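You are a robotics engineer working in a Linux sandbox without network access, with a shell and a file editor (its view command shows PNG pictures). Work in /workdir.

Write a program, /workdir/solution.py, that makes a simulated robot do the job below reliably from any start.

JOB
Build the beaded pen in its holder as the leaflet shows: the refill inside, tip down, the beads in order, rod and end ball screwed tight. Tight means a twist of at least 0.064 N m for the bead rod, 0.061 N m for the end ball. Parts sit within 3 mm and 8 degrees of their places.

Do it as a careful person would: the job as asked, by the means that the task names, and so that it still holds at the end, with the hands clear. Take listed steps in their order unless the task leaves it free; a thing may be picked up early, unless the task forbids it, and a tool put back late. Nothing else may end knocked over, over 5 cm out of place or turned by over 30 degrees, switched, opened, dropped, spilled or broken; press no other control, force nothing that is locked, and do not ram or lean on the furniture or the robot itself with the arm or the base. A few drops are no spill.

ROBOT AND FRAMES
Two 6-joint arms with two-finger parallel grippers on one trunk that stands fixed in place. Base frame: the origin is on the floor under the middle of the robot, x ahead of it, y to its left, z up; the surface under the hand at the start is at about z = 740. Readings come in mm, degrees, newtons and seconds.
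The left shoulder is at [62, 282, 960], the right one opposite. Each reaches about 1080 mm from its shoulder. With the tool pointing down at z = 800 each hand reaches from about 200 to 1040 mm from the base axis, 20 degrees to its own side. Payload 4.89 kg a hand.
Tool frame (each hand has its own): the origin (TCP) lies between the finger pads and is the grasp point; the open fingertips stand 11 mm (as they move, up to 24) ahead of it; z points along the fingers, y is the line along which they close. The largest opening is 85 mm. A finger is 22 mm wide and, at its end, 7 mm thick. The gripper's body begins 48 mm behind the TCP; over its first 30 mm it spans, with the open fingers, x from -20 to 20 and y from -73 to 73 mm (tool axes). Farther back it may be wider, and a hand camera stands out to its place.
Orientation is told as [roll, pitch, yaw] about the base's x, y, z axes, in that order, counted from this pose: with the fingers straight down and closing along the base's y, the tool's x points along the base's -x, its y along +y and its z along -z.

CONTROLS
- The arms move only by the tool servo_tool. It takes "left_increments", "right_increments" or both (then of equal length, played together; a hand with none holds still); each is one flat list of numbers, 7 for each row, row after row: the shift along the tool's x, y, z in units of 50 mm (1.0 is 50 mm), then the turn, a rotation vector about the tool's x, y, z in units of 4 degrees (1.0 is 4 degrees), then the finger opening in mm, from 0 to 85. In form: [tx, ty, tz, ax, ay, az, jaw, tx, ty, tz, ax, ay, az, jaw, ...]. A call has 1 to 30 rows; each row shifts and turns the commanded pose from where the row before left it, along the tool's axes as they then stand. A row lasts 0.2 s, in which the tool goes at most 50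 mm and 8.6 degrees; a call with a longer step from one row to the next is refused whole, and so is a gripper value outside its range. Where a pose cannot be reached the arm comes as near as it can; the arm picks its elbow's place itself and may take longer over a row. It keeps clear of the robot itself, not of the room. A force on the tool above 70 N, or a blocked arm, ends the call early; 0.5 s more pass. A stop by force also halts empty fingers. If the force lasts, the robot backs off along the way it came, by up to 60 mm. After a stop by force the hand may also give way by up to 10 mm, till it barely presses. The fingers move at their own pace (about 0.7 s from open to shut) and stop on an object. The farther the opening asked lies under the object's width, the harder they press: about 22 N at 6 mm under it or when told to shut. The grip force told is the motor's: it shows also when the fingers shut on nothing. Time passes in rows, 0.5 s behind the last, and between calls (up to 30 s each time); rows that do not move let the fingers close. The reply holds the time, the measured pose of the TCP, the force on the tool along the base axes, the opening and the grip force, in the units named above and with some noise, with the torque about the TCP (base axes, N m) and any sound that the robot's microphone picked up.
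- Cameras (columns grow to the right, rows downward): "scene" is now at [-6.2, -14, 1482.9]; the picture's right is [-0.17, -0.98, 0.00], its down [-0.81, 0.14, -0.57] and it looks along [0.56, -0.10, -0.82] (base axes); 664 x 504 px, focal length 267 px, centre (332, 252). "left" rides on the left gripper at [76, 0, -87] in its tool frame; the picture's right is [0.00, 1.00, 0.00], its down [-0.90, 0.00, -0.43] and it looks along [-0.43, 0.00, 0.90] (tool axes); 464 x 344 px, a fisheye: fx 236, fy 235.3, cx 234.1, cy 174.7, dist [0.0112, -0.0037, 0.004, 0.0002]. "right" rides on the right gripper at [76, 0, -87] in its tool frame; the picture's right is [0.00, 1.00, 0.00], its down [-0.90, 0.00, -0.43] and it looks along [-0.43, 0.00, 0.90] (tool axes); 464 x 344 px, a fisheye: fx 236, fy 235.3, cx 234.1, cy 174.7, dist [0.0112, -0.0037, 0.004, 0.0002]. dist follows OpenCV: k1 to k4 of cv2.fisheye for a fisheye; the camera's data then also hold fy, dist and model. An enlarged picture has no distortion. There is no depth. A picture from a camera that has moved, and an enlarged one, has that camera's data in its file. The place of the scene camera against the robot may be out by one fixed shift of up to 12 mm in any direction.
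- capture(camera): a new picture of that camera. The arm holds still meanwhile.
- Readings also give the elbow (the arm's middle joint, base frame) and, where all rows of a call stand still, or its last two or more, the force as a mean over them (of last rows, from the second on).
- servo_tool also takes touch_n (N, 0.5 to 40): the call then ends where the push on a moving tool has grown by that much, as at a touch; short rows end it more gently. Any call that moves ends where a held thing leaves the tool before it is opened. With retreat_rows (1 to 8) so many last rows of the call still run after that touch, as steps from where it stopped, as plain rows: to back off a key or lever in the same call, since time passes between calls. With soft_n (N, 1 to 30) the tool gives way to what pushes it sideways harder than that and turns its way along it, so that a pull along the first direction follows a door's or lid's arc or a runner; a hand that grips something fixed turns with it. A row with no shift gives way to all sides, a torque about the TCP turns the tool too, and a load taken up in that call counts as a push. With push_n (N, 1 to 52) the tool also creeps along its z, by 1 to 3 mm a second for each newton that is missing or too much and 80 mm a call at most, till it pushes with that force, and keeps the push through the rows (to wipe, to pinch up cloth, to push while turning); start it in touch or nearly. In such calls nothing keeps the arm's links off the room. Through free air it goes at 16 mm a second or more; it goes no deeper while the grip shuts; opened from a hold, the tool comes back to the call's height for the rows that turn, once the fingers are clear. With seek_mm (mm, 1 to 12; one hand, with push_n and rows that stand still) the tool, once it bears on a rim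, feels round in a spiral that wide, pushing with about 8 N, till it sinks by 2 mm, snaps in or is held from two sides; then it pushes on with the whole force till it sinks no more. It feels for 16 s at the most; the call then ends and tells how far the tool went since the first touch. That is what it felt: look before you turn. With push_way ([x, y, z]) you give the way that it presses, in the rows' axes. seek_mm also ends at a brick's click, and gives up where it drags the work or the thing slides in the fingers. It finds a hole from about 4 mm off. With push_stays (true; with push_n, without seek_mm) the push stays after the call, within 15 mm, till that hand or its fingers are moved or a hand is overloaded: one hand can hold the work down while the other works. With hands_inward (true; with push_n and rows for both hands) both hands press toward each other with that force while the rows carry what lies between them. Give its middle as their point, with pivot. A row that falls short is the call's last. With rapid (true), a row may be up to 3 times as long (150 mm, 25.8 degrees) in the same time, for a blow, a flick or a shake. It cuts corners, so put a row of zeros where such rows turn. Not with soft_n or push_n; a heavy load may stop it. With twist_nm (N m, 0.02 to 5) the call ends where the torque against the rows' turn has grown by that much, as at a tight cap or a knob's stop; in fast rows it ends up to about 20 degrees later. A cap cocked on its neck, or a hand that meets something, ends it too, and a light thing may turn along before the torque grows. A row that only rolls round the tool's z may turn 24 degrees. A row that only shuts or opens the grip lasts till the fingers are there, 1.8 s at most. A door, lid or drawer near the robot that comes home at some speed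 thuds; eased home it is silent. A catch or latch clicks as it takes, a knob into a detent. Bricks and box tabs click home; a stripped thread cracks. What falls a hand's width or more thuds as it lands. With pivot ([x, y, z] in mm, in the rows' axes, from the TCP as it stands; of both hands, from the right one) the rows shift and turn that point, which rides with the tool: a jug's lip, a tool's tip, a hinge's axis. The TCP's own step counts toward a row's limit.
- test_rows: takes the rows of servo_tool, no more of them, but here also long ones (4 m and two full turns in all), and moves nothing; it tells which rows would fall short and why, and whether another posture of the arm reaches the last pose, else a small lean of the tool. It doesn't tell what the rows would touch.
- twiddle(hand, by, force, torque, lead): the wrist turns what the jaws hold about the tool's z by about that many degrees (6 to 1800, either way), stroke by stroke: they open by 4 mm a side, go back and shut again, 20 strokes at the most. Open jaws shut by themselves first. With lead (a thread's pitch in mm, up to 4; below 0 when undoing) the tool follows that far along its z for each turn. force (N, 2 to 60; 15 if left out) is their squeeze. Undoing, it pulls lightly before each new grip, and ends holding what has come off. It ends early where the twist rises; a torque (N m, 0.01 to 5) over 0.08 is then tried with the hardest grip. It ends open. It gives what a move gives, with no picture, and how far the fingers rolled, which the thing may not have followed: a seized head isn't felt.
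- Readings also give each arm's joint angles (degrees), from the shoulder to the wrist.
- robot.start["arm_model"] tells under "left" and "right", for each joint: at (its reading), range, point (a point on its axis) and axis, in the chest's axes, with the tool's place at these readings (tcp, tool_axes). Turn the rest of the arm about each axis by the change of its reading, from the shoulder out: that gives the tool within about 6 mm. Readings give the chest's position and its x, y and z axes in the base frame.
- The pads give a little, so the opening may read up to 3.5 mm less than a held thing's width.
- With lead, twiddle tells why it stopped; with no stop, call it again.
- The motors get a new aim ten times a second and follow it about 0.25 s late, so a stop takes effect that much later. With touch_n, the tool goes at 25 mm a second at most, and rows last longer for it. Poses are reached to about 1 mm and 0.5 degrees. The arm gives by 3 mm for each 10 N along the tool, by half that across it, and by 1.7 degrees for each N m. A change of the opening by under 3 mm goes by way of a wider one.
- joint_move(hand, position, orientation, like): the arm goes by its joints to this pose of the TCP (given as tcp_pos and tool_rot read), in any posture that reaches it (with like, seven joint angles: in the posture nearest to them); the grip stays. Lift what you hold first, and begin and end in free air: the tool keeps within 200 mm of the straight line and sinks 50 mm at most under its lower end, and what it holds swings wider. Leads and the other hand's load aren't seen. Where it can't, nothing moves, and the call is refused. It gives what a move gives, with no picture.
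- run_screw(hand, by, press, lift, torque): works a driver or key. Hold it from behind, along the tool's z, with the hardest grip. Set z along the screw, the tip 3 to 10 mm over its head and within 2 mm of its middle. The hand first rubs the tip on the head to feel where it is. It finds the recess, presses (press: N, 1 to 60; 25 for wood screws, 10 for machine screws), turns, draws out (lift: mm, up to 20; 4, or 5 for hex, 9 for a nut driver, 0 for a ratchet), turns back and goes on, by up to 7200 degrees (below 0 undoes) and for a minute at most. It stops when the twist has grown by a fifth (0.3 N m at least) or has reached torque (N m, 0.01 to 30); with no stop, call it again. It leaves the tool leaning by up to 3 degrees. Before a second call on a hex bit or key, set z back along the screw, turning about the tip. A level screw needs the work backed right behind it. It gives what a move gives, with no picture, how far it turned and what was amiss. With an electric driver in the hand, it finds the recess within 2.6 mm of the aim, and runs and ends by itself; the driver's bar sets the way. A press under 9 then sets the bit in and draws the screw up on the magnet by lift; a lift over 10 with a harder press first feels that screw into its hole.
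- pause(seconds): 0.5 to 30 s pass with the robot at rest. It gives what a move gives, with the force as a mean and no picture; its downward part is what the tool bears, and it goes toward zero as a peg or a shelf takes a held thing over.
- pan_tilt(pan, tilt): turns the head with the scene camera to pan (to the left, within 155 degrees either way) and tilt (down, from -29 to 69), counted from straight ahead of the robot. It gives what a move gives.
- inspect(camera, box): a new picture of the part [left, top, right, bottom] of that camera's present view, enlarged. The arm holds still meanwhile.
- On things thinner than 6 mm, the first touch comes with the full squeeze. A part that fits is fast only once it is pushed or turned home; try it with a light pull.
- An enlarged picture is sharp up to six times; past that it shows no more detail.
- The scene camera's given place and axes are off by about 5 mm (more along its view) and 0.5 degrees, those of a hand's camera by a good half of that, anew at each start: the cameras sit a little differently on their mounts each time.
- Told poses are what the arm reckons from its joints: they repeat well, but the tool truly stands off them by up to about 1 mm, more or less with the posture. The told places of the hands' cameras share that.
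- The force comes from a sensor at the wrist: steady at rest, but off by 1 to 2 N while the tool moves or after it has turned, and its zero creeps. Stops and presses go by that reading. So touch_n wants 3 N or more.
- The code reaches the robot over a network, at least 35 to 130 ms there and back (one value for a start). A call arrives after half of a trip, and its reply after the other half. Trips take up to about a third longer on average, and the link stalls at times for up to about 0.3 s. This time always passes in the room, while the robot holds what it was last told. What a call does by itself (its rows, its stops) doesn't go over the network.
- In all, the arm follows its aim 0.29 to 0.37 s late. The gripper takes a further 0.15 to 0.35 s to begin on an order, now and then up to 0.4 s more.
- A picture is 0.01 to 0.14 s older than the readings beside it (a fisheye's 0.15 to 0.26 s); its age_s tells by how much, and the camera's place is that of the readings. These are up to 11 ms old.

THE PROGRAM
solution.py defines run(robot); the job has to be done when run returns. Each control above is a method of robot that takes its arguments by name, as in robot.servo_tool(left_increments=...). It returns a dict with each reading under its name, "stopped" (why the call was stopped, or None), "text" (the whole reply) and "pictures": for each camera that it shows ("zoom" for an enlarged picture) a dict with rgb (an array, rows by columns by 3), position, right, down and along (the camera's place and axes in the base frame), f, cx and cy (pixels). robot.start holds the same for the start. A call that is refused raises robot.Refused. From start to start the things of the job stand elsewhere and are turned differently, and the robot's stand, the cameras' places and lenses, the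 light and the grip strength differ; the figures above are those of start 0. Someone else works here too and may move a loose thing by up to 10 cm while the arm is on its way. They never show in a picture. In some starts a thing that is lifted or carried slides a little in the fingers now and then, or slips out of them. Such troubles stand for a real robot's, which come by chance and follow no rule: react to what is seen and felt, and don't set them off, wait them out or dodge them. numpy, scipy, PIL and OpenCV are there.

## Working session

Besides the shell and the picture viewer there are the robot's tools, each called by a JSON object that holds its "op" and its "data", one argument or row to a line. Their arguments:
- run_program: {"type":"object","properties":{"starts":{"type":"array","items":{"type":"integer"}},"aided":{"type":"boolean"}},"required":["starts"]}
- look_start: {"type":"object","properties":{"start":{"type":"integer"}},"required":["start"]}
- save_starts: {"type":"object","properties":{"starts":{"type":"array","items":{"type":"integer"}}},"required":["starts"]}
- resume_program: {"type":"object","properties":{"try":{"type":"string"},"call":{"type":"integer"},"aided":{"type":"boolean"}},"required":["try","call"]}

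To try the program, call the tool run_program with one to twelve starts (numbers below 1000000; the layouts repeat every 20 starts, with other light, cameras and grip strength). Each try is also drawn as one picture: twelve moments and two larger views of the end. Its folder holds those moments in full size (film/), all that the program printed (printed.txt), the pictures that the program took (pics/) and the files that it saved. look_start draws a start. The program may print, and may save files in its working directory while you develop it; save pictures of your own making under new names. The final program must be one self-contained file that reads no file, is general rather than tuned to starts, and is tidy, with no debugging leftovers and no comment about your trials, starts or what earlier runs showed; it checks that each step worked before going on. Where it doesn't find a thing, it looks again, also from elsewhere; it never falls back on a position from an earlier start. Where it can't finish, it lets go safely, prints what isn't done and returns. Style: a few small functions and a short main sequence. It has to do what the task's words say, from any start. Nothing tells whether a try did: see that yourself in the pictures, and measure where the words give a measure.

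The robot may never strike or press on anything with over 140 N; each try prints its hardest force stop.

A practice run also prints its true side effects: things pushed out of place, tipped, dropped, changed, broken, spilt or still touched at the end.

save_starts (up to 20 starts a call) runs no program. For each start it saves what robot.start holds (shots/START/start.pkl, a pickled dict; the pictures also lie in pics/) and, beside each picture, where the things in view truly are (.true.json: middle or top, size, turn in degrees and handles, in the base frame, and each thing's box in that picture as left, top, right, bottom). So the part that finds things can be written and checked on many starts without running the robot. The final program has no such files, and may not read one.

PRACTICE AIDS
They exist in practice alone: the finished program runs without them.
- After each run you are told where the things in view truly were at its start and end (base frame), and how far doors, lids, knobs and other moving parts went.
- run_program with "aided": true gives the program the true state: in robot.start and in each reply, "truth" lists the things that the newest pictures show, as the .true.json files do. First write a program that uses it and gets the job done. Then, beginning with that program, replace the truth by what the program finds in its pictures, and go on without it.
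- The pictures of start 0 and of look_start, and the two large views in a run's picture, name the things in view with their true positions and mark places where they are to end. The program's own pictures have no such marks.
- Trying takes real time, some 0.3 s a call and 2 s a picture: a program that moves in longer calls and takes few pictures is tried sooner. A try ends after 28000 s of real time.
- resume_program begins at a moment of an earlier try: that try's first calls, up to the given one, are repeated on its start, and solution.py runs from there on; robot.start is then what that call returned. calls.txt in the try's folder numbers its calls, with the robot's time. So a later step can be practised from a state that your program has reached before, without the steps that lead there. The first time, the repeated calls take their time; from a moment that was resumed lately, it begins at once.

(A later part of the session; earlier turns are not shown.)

{"op": "run_program", "data": {
  "starts": [110,111,112,113,114,115,116,117,118,119],
  "aided": false
}}

```text
start 110: the program ran to its end; ended at 758 s after 406 calls; force stops 0; side effects: none; picture: runs/047_start110/film.png
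truly, at the start (base frame, mm): pen barrel middle [389.0, 89.0, 785.0], turned -22.0 degrees; ink refill middle [432.0, 73.0, 785.0], turned -22.0 degrees; pink bead middle [737.0, 36.0, 748.0], turned 79.0 degrees; gold spacer middle [579.0, -28.0, 757.0], turned -45.0 degrees; dotted bead middle [722.0, -155.0, 748.0], turned 118.0 degrees; gold spacer middle [681.0, -59.0, 757.0], turned -45.0 degrees; yellow bead middle [503.0, 75.0, 748.0], turned -55.0 degrees; bead rod middle [474.0, 54.0, 790.0], turned -22.0 degrees; end ball middle [612.0, -62.0, 760.0], turned -45.0 degrees; beaded pen leaflet middle [736.0, 227.0, 873.0], turned -37.0 degrees; green tape middle [788.0, -266.0, 749.0], turned -155.0 degrees; purple bead middle [645.0, -95.0, 761.0], turned -45.0 degrees; eraser middle [841.0, -213.0, 748.0], turned -37.0 degrees; club box left front ear middle [846.0, -336.0, 741.0], turned to -0.0 degrees (shut 90.0, open 0.0); bead board middle [647.0, -26.0, 749.0], turned -45.0 degrees; pen parts rack middle [431.0, 72.0, 758.0], turned -22.0 degrees
truly, at the end (base frame, mm): pen barrel middle [565.0, 112.0, 787.0], turned -50.0 degrees; ink refill middle [565.0, 112.0, 800.0], turned -27.0 degrees; pink bead middle [565.0, 112.0, 853.0], turned 54.0 degrees; gold spacer middle [565.0, 113.0, 863.0], turned -51.0 degrees; dotted bead middle [565.0, 113.0, 874.0], turned 120.0 degrees; gold spacer middle [565.0, 113.0, 885.0], turned -59.0 degrees; yellow bead middle [565.0, 113.0, 895.0], turned -176.0 degrees; bead rod middle [565.0, 112.0, 864.0], turned 13.0 degrees; end ball middle [565.0, 112.0, 908.0], turned -74.0 degrees; beaded pen leaflet middle [736.0, 227.0, 873.0], turned -37.0 degrees; pen parts rack middle [431.0, 72.0, 758.0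], turned -22.0 degrees; green bead middle [614.0, 7.0, 761.0], turned -45.0 degrees; bead board middle [647.0, -26.0, 749.0], turned -45.0 degrees; purple bead middle [645.0, -95.0, 761.0], turned -45.0 degrees
truly, parts that move: club box left front ear turns from 90 (shut) to 0 (open) degrees: -0 at the start, -0 to -0 on the way, -0 at the end; club box left side turns from 90 (shut) to 0 (open) degrees: 0 at the start, 0 to 0 on the way, 0 at the end; club box left back ear turns from 90 (shut) to 0 (open) degrees: 0 at the start, 0 to 0 on the way, 0 at the end
bead rod: holds a twist of 0.093 N m
end ball: it is not to be seen
end ball: holds a twist of 0.080 N m

start 111: the program ran to its end; ended at 783 s after 405 calls; force stops 0; side effects: none; picture: runs/047_start111/film.png
truly, at the start (base frame, mm): pen barrel middle [393.0, 169.0, 785.0], turned -75.0 degrees; ink refill middle [406.0, 125.0, 785.0], turned -75.0 degrees; pink bead middle [332.0, -149.0, 747.0], turned -124.0 degrees; gold spacer middle [433.0, 5.0, 757.0], turned -86.0 degrees; dotted bead middle [544.0, 98.0, 748.0], turned -165.0 degrees; gold spacer middle [489.0, -86.0, 757.0], turned -86.0 degrees; yellow bead middle [329.0, -25.0, 747.0], turned 30.0 degrees; bead rod middle [417.0, 80.0, 790.0], turned -75.0 degrees; end ball middle [436.0, -42.0, 760.0], turned -86.0 degrees; purple bead middle [439.0, -89.0, 761.0], turned -86.0 degrees; notepad middle [519.0, -345.0, 748.0], turned -94.0 degrees; eraser middle [444.0, -345.0, 748.0], turned -82.0 degrees; bead board middle [486.0, -39.0, 749.0], turned -86.0 degrees; green bead middle [483.0, 8.0, 761.0], turned -86.0 degrees; pen parts rack middle [405.0, 125.0, 758.0], turned -75.0 degrees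; beaded pen leaflet middle [757.0, 137.0, 873.0], turned -91.0 degrees
truly, at the end (base frame, mm): pen barrel middle [479.0, 80.0, 787.0], turned -94.0 degrees; ink refill middle [478.0, 80.0, 800.0], turned -80.0 degrees; pink bead middle [479.0, 81.0, 853.0], turned -127.0 degrees; gold spacer middle [479.0, 80.0, 885.0], turned -90.0 degrees; dotted bead middle [479.0, 80.0, 874.0], turned -149.0 degrees; gold spacer middle [479.0, 80.0, 863.0], turned -87.0 degrees; yellow bead middle [479.0, 81.0, 895.0], turned 5.0 degrees; bead rod middle [479.0, 80.0, 864.0], turned -40.0 degrees; end ball middle [479.0, 80.0, 908.0], turned -122.0 degrees; pen parts rack middle [405.0, 125.0, 758.0], turned -75.0 degrees; green bead middle [483.0, 8.0, 761.0], turned -86.0 degrees; beaded pen leaflet middle [757.0, 137.0, 873.0], turned -91.0 degrees; bead board middle [486.0, -39.0, 749.0], turned -86.0 degrees; purple bead middle [439.0, -89.0, 761.0], turned -86.0 degrees
truly, parts that move: club box left back ear turns from 90 (shut) to 0 (open) degrees: 0 at the start, 0 to 0 on the way, 0 at the end; club box left front ear turns from 90 (shut) to 0 (open) degrees: -0 at the start, -0 to -0 on the way, -0 at the end
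bead rod: holds a twist of 0.090 N m
end ball: holds a twist of 0.080 N m

start 112: the program ran to its end; ended at 737 s after 397 calls; force stops 0; side effects: none; picture: runs/047_start112/film.png
truly, at the start (base frame, mm): pen barrel middle [451.0, 25.0, 785.0], turned -36.0 degrees; ink refill middle [489.0, -1.0, 785.0], turned -36.0 degrees; pink bead middle [422.0, -21.0, 747.0], turned -83.0 degrees; gold spacer middle [544.0, -243.0, 757.0], turned -36.0 degrees; dotted bead middle [653.0, -38.0, 748.0], turned 140.0 degrees; gold spacer middle [650.0, -258.0, 757.0], turned -36.0 degrees; yellow bead middle [479.0, -181.0, 747.0], turned 73.0 degrees; bead rod middle [526.0, -29.0, 790.0], turned -36.0 degrees; end ball middle [582.0, -270.0, 760.0], turned -36.0 degrees; beaded pen leaflet middle [729.0, 123.0, 873.0], turned -54.0 degrees; purple bead middle [620.0, -298.0, 761.0], turned -36.0 degrees; pen parts rack middle [488.0, -1.0, 758.0], turned -36.0 degrees; green tape middle [823.0, -443.0, 749.0], turned -155.0 degrees; bead board middle [612.0, -230.0, 749.0], turned -36.0 degrees; green bead middle [574.0, -202.0, 761.0], turned -36.0 degrees; eraser middle [876.0, -390.0, 748.0], turned -37.0 degrees
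truly, at the end (base frame, mm): pen barrel middle [600.0, -64.0, 787.0], turned -50.0 degrees; ink refill middle [601.0, -64.0, 800.0], turned -42.0 degrees; pink bead middle [600.0, -64.0, 853.0], turned -92.0 degrees; gold spacer middle [601.0, -65.0, 885.0], turned -48.0 degrees; dotted bead middle [601.0, -65.0, 874.0], turned 135.0 degrees; gold spacer middle [601.0, -65.0, 863.0], turned -44.0 degrees; yellow bead middle [601.0, -64.0, 895.0], turned 68.0 degrees; bead rod middle [600.0, -64.0, 864.0], turned 1.0 degrees; end ball middle [600.0, -64.0, 908.0], turned -74.0 degrees; beaded pen leaflet middle [729.0, 123.0, 873.0], turned -54.0 degrees; pen parts rack middle [488.0, -1.0, 758.0], turned -36.0 degrees; green bead middle [574.0, -202.0, 761.0], turned -36.0 degrees; bead board middle [612.0, -230.0, 749.0], turned -36.0 degrees; purple bead middle [620.0, -298.0, 761.0], turned -36.0 degrees
truly, parts that move: club box left front ear turns from 90 (shut) to 0 (open) degrees: -0 at the start, -0 to -0 on the way, -0 at the end; club box left side turns from 90 (shut) to 0 (open) degrees: 0 at the start, 0 to 0 on the way, 0 at the end
bead rod: holds a twist of 0.110 N m
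dotted bead: it is no longer where it was
end ball: holds a twist of 0.080 N m

start 113: the program ran to its end; ended at 767 s after 417 calls; force stops 0; side effects: none; picture: runs/047_start113/film.png
truly, at the start (base frame, mm): pen barrel middle [444.0, -39.0, 785.0], turned -61.0 degrees; ink refill middle [467.0, -79.0, 785.0], turned -61.0 degrees; pink bead middle [348.0, -449.0, 747.0], turned 90.0 degrees; gold spacer middle [398.0, -433.0, 757.0], turned -81.0 degrees; dotted bead middle [560.0, -355.0, 748.0], turned 141.0 degrees; gold spacer middle [463.0, -517.0, 757.0], turned -81.0 degrees; yellow bead middle [343.0, -370.0, 747.0], turned -16.0 degrees; bead rod middle [489.0, -120.0, 790.0], turned -61.0 degrees; end ball middle [406.0, -479.0, 760.0], turned -81.0 degrees; green bead middle [447.0, -425.0, 761.0], turned -81.0 degrees; purple bead middle [413.0, -525.0, 761.0], turned -81.0 degrees; bead board middle [455.0, -471.0, 749.0], turned -81.0 degrees; pen parts rack middle [466.0, -79.0, 758.0], turned -61.0 degrees; beaded pen leaflet middle [771.0, -252.0, 873.0], turned -81.0 degrees; eraser middle [444.0, -695.0, 748.0], turned -82.0 degrees; green tape middle [369.0, -695.0, 749.0], turned 160.0 degrees
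truly, at the end (base frame, mm): pen barrel middle [479.0, -270.0, 787.0], turned -95.0 degrees; ink refill middle [479.0, -270.0, 800.0], turned -67.0 degrees; pink bead middle [479.0, -270.0, 853.0], turned 88.0 degrees; gold spacer middle [479.0, -270.0, 863.0], turned -82.0 degrees; dotted bead middle [479.0, -270.0, 874.0], turned 126.0 degrees; gold spacer middle [479.0, -270.0, 885.0], turned -103.0 degrees; yellow bead middle [479.0, -270.0, 895.0], turned -34.0 degrees; bead rod middle [479.0, -270.0, 864.0], turned -23.0 degrees; end ball middle [479.0, -270.0, 908.0], turned -125.0 degrees; pen parts rack middle [466.0, -79.0, 758.0], turned -61.0 degrees; green bead middle [447.0, -425.0, 761.0], turned -81.0 degrees; beaded pen leaflet middle [771.0, -252.0, 873.0], turned -81.0 degrees; bead board middle [455.0, -471.0, 749.0], turned -81.0 degrees; purple bead middle [413.0, -525.0, 761.0], turned -81.0 degrees
truly, parts that move: club box left side turns from 90 (shut) to 0 (open) degrees: 0 at the start, 0 to 0 on the way, 0 at the end; club box left front ear turns from 90 (shut) to 0 (open) degrees: -0 at the start, -0 to -0 on the way, -0 at the end
bead rod: holds a twist of 0.097 N m
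end ball: holds a twist of 0.083 N m

start 114: the program ran to its end; ended at 1161 s after 597 calls; force stops 0; side effects: none; picture: runs/047_start114/film.png
truly, at the start (base frame, mm): pen barrel middle [409.0, 15.0, 785.0], turned -73.0 degrees; ink refill middle [423.0, -28.0, 785.0], turned -73.0 degrees; pink bead middle [742.0, -277.0, 747.0], turned 97.0 degrees; gold spacer middle [554.0, -187.0, 757.0], turned -35.0 degrees; dotted bead middle [624.0, 19.0, 748.0], turned 40.0 degrees; gold spacer middle [660.0, -201.0, 757.0], turned -35.0 degrees; yellow bead middle [803.0, -234.0, 747.0], turned 18.0 degrees; bead rod middle [435.0, -73.0, 790.0], turned -73.0 degrees; end ball middle [592.0, -214.0, 760.0], turned -35.0 degrees; beaded pen leaflet middle [708.0, 153.0, 873.0], turned -40.0 degrees; purple bead middle [631.0, -241.0, 761.0], turned -35.0 degrees; green tape middle [788.0, -407.0, 749.0], turned -155.0 degrees; bead board middle [621.0, -173.0, 749.0], turned -35.0 degrees; green bead middle [583.0, -146.0, 761.0], turned -35.0 degrees; pen parts rack middle [422.0, -28.0, 758.0], turned -73.0 degrees; eraser middle [841.0, -354.0, 748.0], turned -37.0 degrees
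truly, at the end (base frame, mm): pen barrel middle [565.0, -29.0, 787.0], turned -110.0 degrees; ink refill middle [565.0, -30.0, 800.0], turned -73.0 degrees; pink bead middle [565.0, -29.0, 853.0], turned 87.0 degrees; gold spacer middle [565.0, -29.0, 863.0], turned -54.0 degrees; dotted bead middle [565.0, -29.0, 874.0], turned 22.0 degrees; gold spacer middle [565.0, -29.0, 885.0], turned -49.0 degrees; yellow bead middle [565.0, -29.0, 895.0], turned -10.0 degrees; bead rod middle [565.0, -29.0, 864.0], turned -41.0 degrees; end ball middle [565.0, -29.0, 908.0], turned -93.0 degrees; beaded pen leaflet middle [708.0, 153.0, 873.0], turned -40.0 degrees; pen parts rack middle [424.0, -29.0, 758.0], turned -73.0 degrees; green bead middle [583.0, -146.0, 761.0], turned -35.0 degrees; bead board middle [621.0, -173.0, 749.0], turned -35.0 degrees; purple bead middle [631.0, -241.0, 761.0], turned -35.0 degrees
truly, parts that move: club box left front ear turns from 90 (shut) to 0 (open) degrees: -0 at the start, -0 to -0 on the way, -0 at the end; club box left side turns from 90 (shut) to 0 (open) degrees: 0 at the start, 0 to 0 on the way, 0 at the end; club box left back ear turns from 90 (shut) to 0 (open) degrees: 0 at the start, 0 to 0 on the way, 0 at the end
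bead rod: holds a twist of 0.087 N m
dotted bead: the fingers missed it
end ball: holds a twist of 0.063 N m
end ball: holds a twist of 0.080 N m

start 115: the program ran to its end; ended at 704 s after 364 calls; force stops 0; side effects: none; picture: runs/047_start115/film.png
truly, at the start (base frame, mm): pen barrel middle [421.0, 217.0, 785.0], turned -32.0 degrees; ink refill middle [461.0, 194.0, 785.0], turned -32.0 degrees; pink bead middle [674.0, -12.0, 747.0], turned -105.0 degrees; gold spacer middle [620.0, -131.0, 757.0], turned -31.0 degrees; dotted bead middle [496.0, -117.0, 748.0], turned -97.0 degrees; gold spacer middle [726.0, -136.0, 757.0], turned -31.0 degrees; yellow bead middle [810.0, -39.0, 748.0], turned -49.0 degrees; bead rod middle [499.0, 168.0, 790.0], turned -32.0 degrees; end ball middle [660.0, -155.0, 760.0], turned -31.0 degrees; beaded pen leaflet middle [687.0, 225.0, 873.0], turned -49.0 degrees; green bead middle [645.0, -88.0, 761.0], turned -31.0 degrees; purple bead middle [701.0, -179.0, 761.0], turned -31.0 degrees; pen parts rack middle [459.0, 193.0, 758.0], turned -32.0 degrees; bead board middle [686.0, -112.0, 749.0], turned -31.0 degrees; green tape middle [788.0, -337.0, 749.0], turned -155.0 degrees
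truly, at the end (base frame, mm): pen barrel middle [565.0, 42.0, 787.0], turned -49.0 degrees; ink refill middle [565.0, 42.0, 800.0], turned -40.0 degrees; pink bead middle [565.0, 41.0, 853.0], turned -131.0 degrees; gold spacer middle [565.0, 42.0, 863.0], turned -40.0 degrees; dotted bead middle [565.0, 42.0, 874.0], turned -101.0 degrees; gold spacer middle [565.0, 42.0, 885.0], turned -43.0 degrees; yellow bead middle [565.0, 42.0, 895.0], turned -164.0 degrees; bead rod middle [565.0, 42.0, 864.0], turned 0.0 degrees; end ball middle [565.0, 42.0, 908.0], turned -64.0 degrees; green bead middle [645.0, -88.0, 761.0], turned -31.0 degrees; beaded pen leaflet middle [687.0, 225.0, 873.0], turned -49.0 degrees; bead board middle [686.0, -112.0, 749.0], turned -31.0 degrees; purple bead middle [701.0, -179.0, 761.0], turned -31.0 degrees; pen parts rack middle [460.0, 193.0, 758.0], turned -32.0 degrees
truly, parts that move: club box left front ear turns from 90 (shut) to 0 (open) degrees: -0 at the start, -0 to -0 on the way, -0 at the end; club box left side turns from 90 (shut) to 0 (open) degrees: 0 at the start, 0 to 0 on the way, 0 at the end; club box left back ear turns from 90 (shut) to 0 (open) degrees: 0 at the start, 0 to 0 on the way, 0 at the end
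bead rod: holds a twist of 0.083 N m
end ball: holds a twist of 0.077 N m

start 116: the program ran to its end; ended at 786 s after 393 calls; force stops 0; side effects: none; picture: runs/047_start116/film.png
truly, at the start (base frame, mm): pen barrel middle [473.0, 131.0, 785.0], turned -81.0 degrees; ink refill middle [481.0, 86.0, 785.0], turned -81.0 degrees; pink bead middle [671.0, -161.0, 747.0], turned -128.0 degrees; dotted bead middle [590.0, -54.0, 748.0], turned 101.0 degrees; yellow bead middle [546.0, -11.0, 747.0], turned 88.0 degrees; bead rod middle [487.0, 40.0, 790.0], turned -81.0 degrees; pen parts rack middle [480.0, 87.0, 758.0], turned -81.0 degrees; purple bead middle [722.0, -135.0, 761.0], turned -58.0 degrees; beaded pen leaflet middle [845.0, 195.0, 873.0], turned -32.0 degrees; green bead middle [714.0, -29.0, 761.0], turned -58.0 degrees; bead board middle [740.0, -68.0, 749.0], turned -58.0 degrees
truly, at the end (base frame, mm): pen barrel middle [671.0, 77.0, 787.0], turned -109.0 degrees; ink refill middle [670.0, 77.0, 800.0], turned -79.0 degrees; pink bead middle [671.0, 77.0, 853.0], turned -135.0 degrees; gold spacer middle [671.0, 77.0, 863.0], turned -68.0 degrees; dotted bead middle [671.0, 77.0, 874.0], turned 91.0 degrees; gold spacer middle [671.0, 77.0, 885.0], turned -67.0 degrees; yellow bead middle [671.0, 77.0, 895.0], turned 75.0 degrees; bead rod middle [671.0, 77.0, 864.0], turned -45.0 degrees; end ball middle [671.0, 77.0, 908.0], turned -107.0 degrees; pen parts rack middle [480.0, 87.0, 758.0], turned -81.0 degrees; beaded pen leaflet middle [845.0, 195.0, 873.0], turned -32.0 degrees; green bead middle [715.0, -29.0, 761.0], turned -58.0 degrees; bead board middle [740.0, -69.0, 749.0], turned -58.0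 degrees; purple bead middle [723.0, -135.0, 761.0], turned -58.0 degrees
truly, parts that move: club box left front ear turns from 90 (shut) to 0 (open) degrees: -0 at the start, -0 to -0 on the way, -0 at the end; club box left side turns from 90 (shut) to 0 (open) degrees: 0 at the start, 0 to 0 on the way, 0 at the end; club box left back ear turns from 90 (shut) to 0 (open) degrees: 0 at the start, 0 to 0 on the way, 0 at the end
bead rod: holds a twist of 0.083 N m
end ball: holds a twist of 0.080 N m

start 117: the program ran to its end; ended at 806 s after 403 calls; force stops 0; side effects: none; picture: runs/047_start117/film.png
truly, at the start (base frame, mm): pen barrel middle [334.0, 141.0, 785.0], turned -36.0 degrees; ink refill middle [372.0, 115.0, 785.0], turned -36.0 degrees; pink bead middle [855.0, -36.0, 748.0], turned 121.0 degrees; gold spacer middle [628.0, -8.0, 757.0], turned -75.0 degrees; dotted bead middle [560.0, 139.0, 756.0], turned 130.0 degrees; yellow bead middle [499.0, 24.0, 747.0], turned 79.0 degrees; bead rod middle [409.0, 86.0, 790.0], turned -36.0 degrees; end ball middle [641.0, -53.0, 760.0], turned -75.0 degrees; beaded pen leaflet middle [703.0, 268.0, 873.0], turned -47.0 degrees; purple bead middle [653.0, -99.0, 761.0], turned -75.0 degrees; green bead middle [677.0, 5.0, 761.0], turned -75.0 degrees; bead board middle [689.0, -40.0, 749.0], turned -75.0 degrees; green tape middle [788.0, -266.0, 749.0], turned -155.0 degrees
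truly, at the end (base frame, mm): pen barrel middle [565.0, 112.0, 787.0], turned -50.0 degrees; ink refill middle [564.0, 112.0, 800.0], turned -35.0 degrees; pink bead middle [565.0, 112.0, 853.0], turned 147.0 degrees; gold spacer middle [565.0, 112.0, 863.0], turned -84.0 degrees; dotted bead middle [565.0, 112.0, 874.0], turned -121.0 degrees; gold spacer middle [565.0, 112.0, 885.0], turned -78.0 degrees; yellow bead middle [565.0, 112.0, 895.0], turned 82.0 degrees; bead rod middle [565.0, 112.0, 864.0], turned -3.0 degrees; end ball middle [565.0, 112.0, 908.0], turned -110.0 degrees; green bead middle [677.0, 5.0, 761.0], turned -75.0 degrees; beaded pen leaflet middle [703.0, 268.0, 873.0], turned -47.0 degrees; bead board middle [689.0, -40.0, 749.0], turned -75.0 degrees; purple bead middle [653.0, -99.0, 761.0], turned -75.0 degrees; pen parts rack middle [371.0, 114.0, 758.0], turned -36.0 degrees
truly, parts that move: club box left back ear turns from 90 (shut) to 0 (open) degrees: 0 at the start, 0 to 0 on the way, 0 at the end; club box left side turns from 90 (shut) to 0 (open) degrees: 0 at the start, 0 to 0 on the way, 0 at the end; club box left lid wing turns from 90 (shut) to 0 (open) degrees: 0 at the start, 0 to 0 on the way, 0 at the end; club box left front ear turns from 90 (shut) to 0 (open) degrees: -0 at the start, -0 to -0 on the way, -0 at the end
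bead rod: holds a twist of 0.083 N m
end ball: holds a twist of 0.083 N m

start 118: the program ran to its end; ended at 781 s after 386 calls; force stops 0; side effects: none; picture: runs/047_start118/film.png
truly, at the start (base frame, mm): pen barrel middle [461.0, 113.0, 785.0], turned -59.0 degrees; ink refill middle [486.0, 75.0, 785.0], turned -59.0 degrees; pink bead middle [670.0, -18.0, 747.0], turned 9.0 degrees; gold spacer middle [619.0, -179.0, 757.0], turned -62.0 degrees; dotted bead middle [482.0, -132.0, 748.0], turned 78.0 degrees; gold spacer middle [707.0, -238.0, 757.0], turned -62.0 degrees; yellow bead middle [496.0, -58.0, 747.0], turned 23.0 degrees; bead rod middle [509.0, 35.0, 790.0], turned -59.0 degrees; end ball middle [641.0, -220.0, 760.0], turned -62.0 degrees; purple bead middle [663.0, -262.0, 761.0], turned -62.0 degrees; beaded pen leaflet middle [724.0, 204.0, 873.0], turned -34.0 degrees; pen parts rack middle [485.0, 75.0, 758.0], turned -59.0 degrees; green tape middle [788.0, -407.0, 749.0], turned -155.0 degrees; bead board middle [685.0, -197.0, 749.0], turned -62.0 degrees; green bead middle [663.0, -155.0, 761.0], turned -62.0 degrees; eraser middle [841.0, -354.0, 748.0], turned -37.0 degrees
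truly, at the end (base frame, mm): pen barrel middle [565.0, -29.0, 787.0], turned -49.0 degrees; pink bead middle [565.0, -29.0, 853.0], turned -1.0 degrees; gold spacer middle [565.0, -29.0, 863.0], turned -75.0 degrees; dotted bead middle [565.0, -29.0, 874.0], turned 57.0 degrees; gold spacer middle [565.0, -29.0, 885.0], turned -72.0 degrees; yellow bead middle [565.0, -29.0, 895.0], turned 4.0 degrees; bead rod middle [565.0, -29.0, 864.0], turned -23.0 degrees; end ball middle [565.0, -29.0, 908.0], turned -118.0 degrees; green bead middle [663.0, -155.0, 761.0], turned -62.0 degrees; bead board middle [685.0, -197.0, 749.0], turned -62.0 degrees; purple bead middle [663.0, -262.0, 761.0], turned -62.0 degrees; beaded pen leaflet middle [724.0, 204.0, 873.0], turned -34.0 degrees; pen parts rack middle [485.0, 74.0, 758.0], turned -58.0 degrees
truly, parts that move: club box left front ear turns from 90 (shut) to 0 (open) degrees: -0 at the start, -0 to -0 on the way, -0 at the end; club box left side turns from 90 (shut) to 0 (open) degrees: 0 at the start, 0 to 0 on the way, 0 at the end
bead rod: holds a twist of 0.090 N m
end ball: holds a twist of 0.077 N m

start 119: the program ran to its end; ended at 700 s after 357 calls; force stops 0; side effects: none; picture: runs/047_start119/film.png
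truly, at the start (base frame, mm): pen barrel middle [475.0, 124.0, 785.0], turned -76.0 degrees; ink refill middle [487.0, 80.0, 785.0], turned -76.0 degrees; pink bead middle [896.0, -70.0, 747.0], turned 7.0 degrees; gold spacer middle [668.0, -115.0, 757.0], turned -45.0 degrees; dotted bead middle [804.0, -47.0, 748.0], turned 120.0 degrees; gold spacer middle [770.0, -146.0, 757.0], turned -45.0 degrees; yellow bead middle [552.0, -60.0, 747.0], turned 27.0 degrees; bead rod middle [498.0, 35.0, 790.0], turned -76.0 degrees; end ball middle [702.0, -148.0, 760.0], turned -45.0 degrees; beaded pen leaflet middle [808.0, 284.0, 873.0], turned -62.0 degrees; purple bead middle [735.0, -181.0, 761.0], turned -45.0 degrees; green bead middle [703.0, -80.0, 761.0], turned -45.0 degrees; bead board middle [737.0, -113.0, 749.0], turned -45.0 degrees; pen parts rack middle [486.0, 81.0, 758.0], turned -76.0 degrees; green tape middle [858.0, -337.0, 749.0], turned -155.0 degrees; eraser middle [911.0, -284.0, 748.0], turned -37.0 degrees
truly, at the end (base frame, mm): pen barrel middle [636.0, 42.0, 787.0], turned -50.0 degrees; ink refill middle [636.0, 42.0, 800.0], turned -84.0 degrees; pink bead middle [636.0, 42.0, 853.0], turned 6.0 degrees; gold spacer middle [636.0, 42.0, 863.0], turned -56.0 degrees; dotted bead middle [636.0, 42.0, 874.0], turned 102.0 degrees; gold spacer middle [636.0, 42.0, 885.0], turned -60.0 degrees; yellow bead middle [635.0, 42.0, 895.0], turned 4.0 degrees; bead rod middle [636.0, 42.0, 864.0], turned -42.0 degrees; end ball middle [636.0, 42.0, 908.0], turned -84.0 degrees; green bead middle [703.0, -80.0, 761.0], turned -45.0 degrees; bead board middle [737.0, -113.0, 749.0], turned -45.0 degrees; purple bead middle [735.0, -181.0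, 761.0], turned -45.0 degrees; pen parts rack middle [487.0, 80.0, 758.0], turned -76.0 degrees; beaded pen leaflet middle [808.0, 284.0, 873.0], turned -62.0 degrees
truly, parts that move: club box left back ear turns from 90 (shut) to 0 (open) degrees: 0 at the start, 0 to 0 on the way, 0 at the end; club box left front ear turns from 90 (shut) to 0 (open) degrees: -0 at the start, -0 to -0 on the way, -0 at the end; club box left side turns from 90 (shut) to 0 (open) degrees: 0 at the start, 0 to 0 on the way, 0 at the end
bead rod: holds a twist of 0.107 N m
end ball: holds a twist of 0.083 N m
```

```bash
cd /workdir && cmp solution.py runs/047_start118/solution.py && echo same; python - <<'E'
from PIL import Image, ImageDraw
import glob
def zs(s): return sorted(glob.glob(f'runs/047_start{s}/pics/*_zoom.png'))
def sheet(fs,name,cols,sz):
    im=Image.new('RGB',(cols*sz,((len(fs)-1)//cols+1)*sz))
    for i,f in enumerate(fs):
        a=Image.open(f).convert('RGB').resize((sz,sz)); ImageDraw.Draw(a).text((4,4),f[14:17]+' '+f.split('/')[-1][:3],fill=(255,0,0)); im.paste(a,(i%cols*sz,i//cols*sz))
    im.save(name)
sheet([zs(s)[-1] for s in range(110,120)]+zs(118)[24:34],'/tmp/ends.png',5,270)
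sheet(zs(114)[50:74],'/tmp/m114.png',6,220)
E
```

```text
same
```

View /tmp/ends.png

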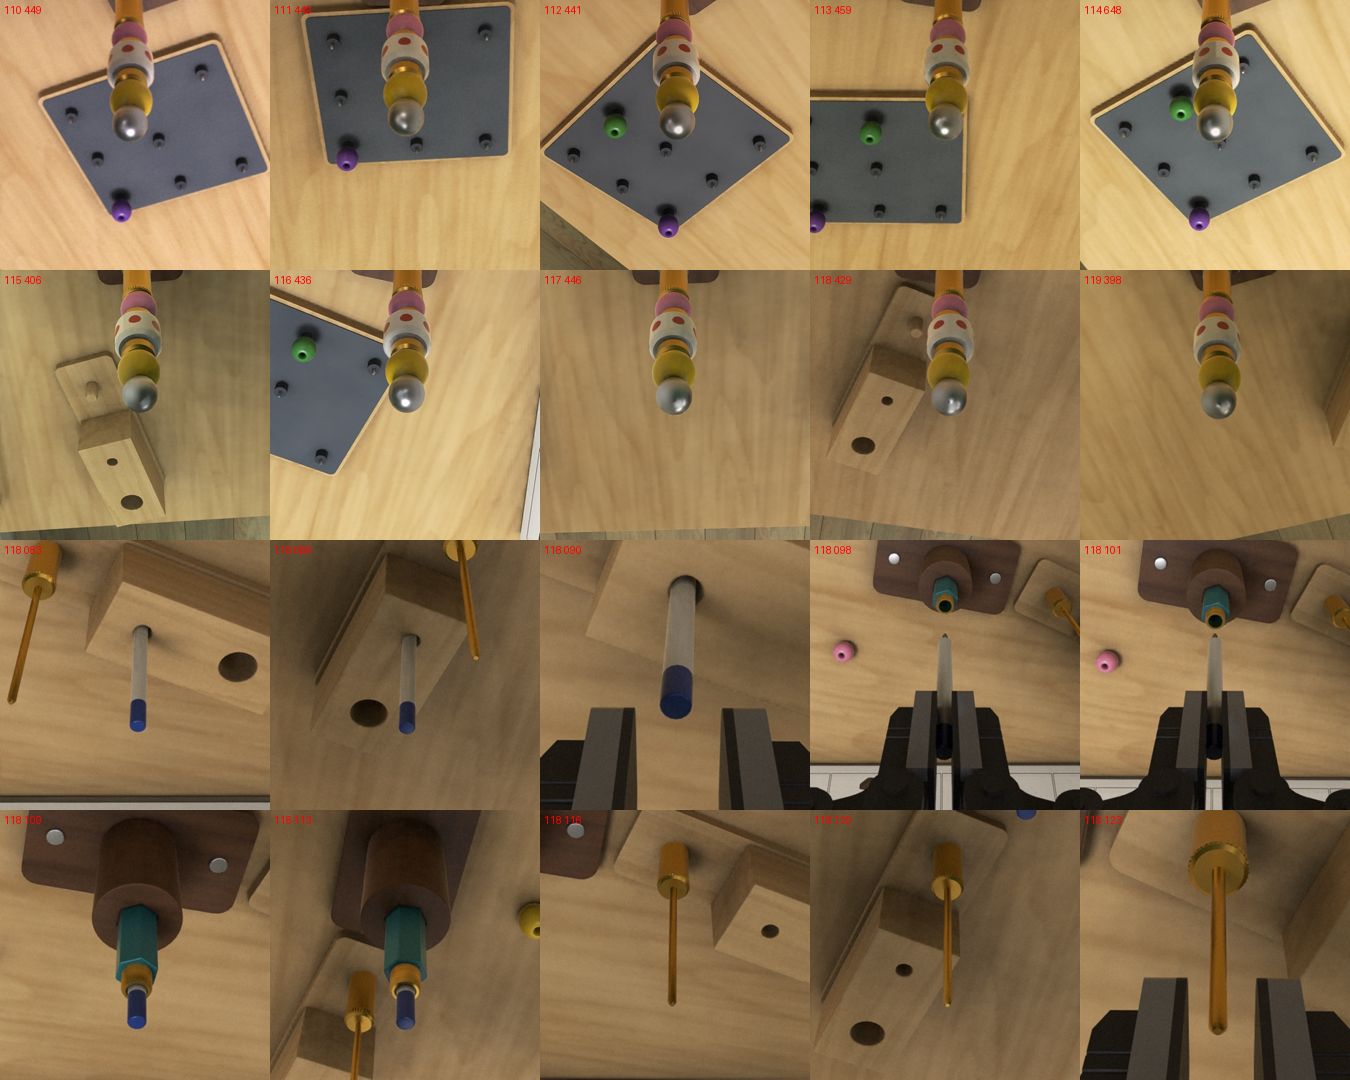

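View /tmp/m114.png

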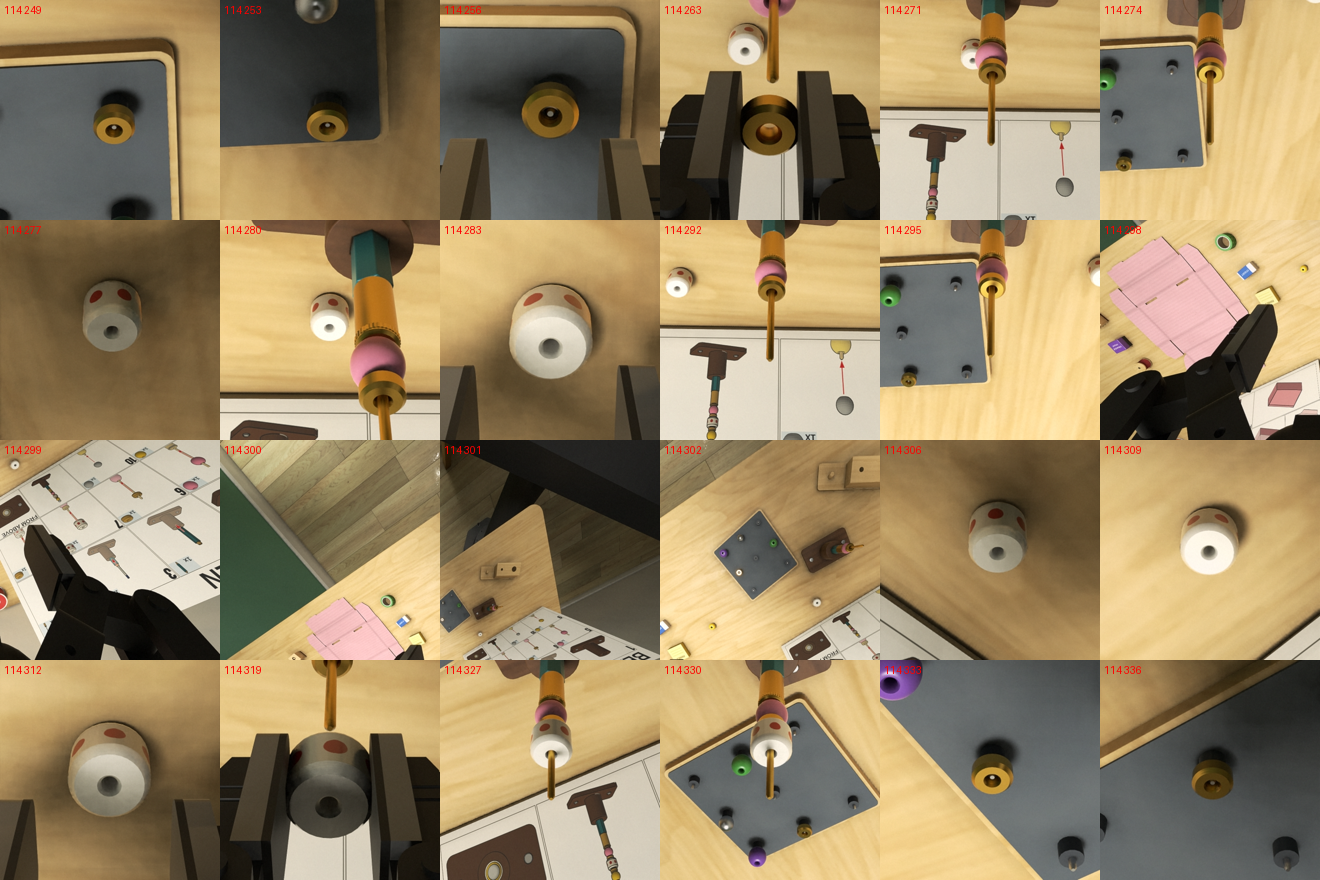

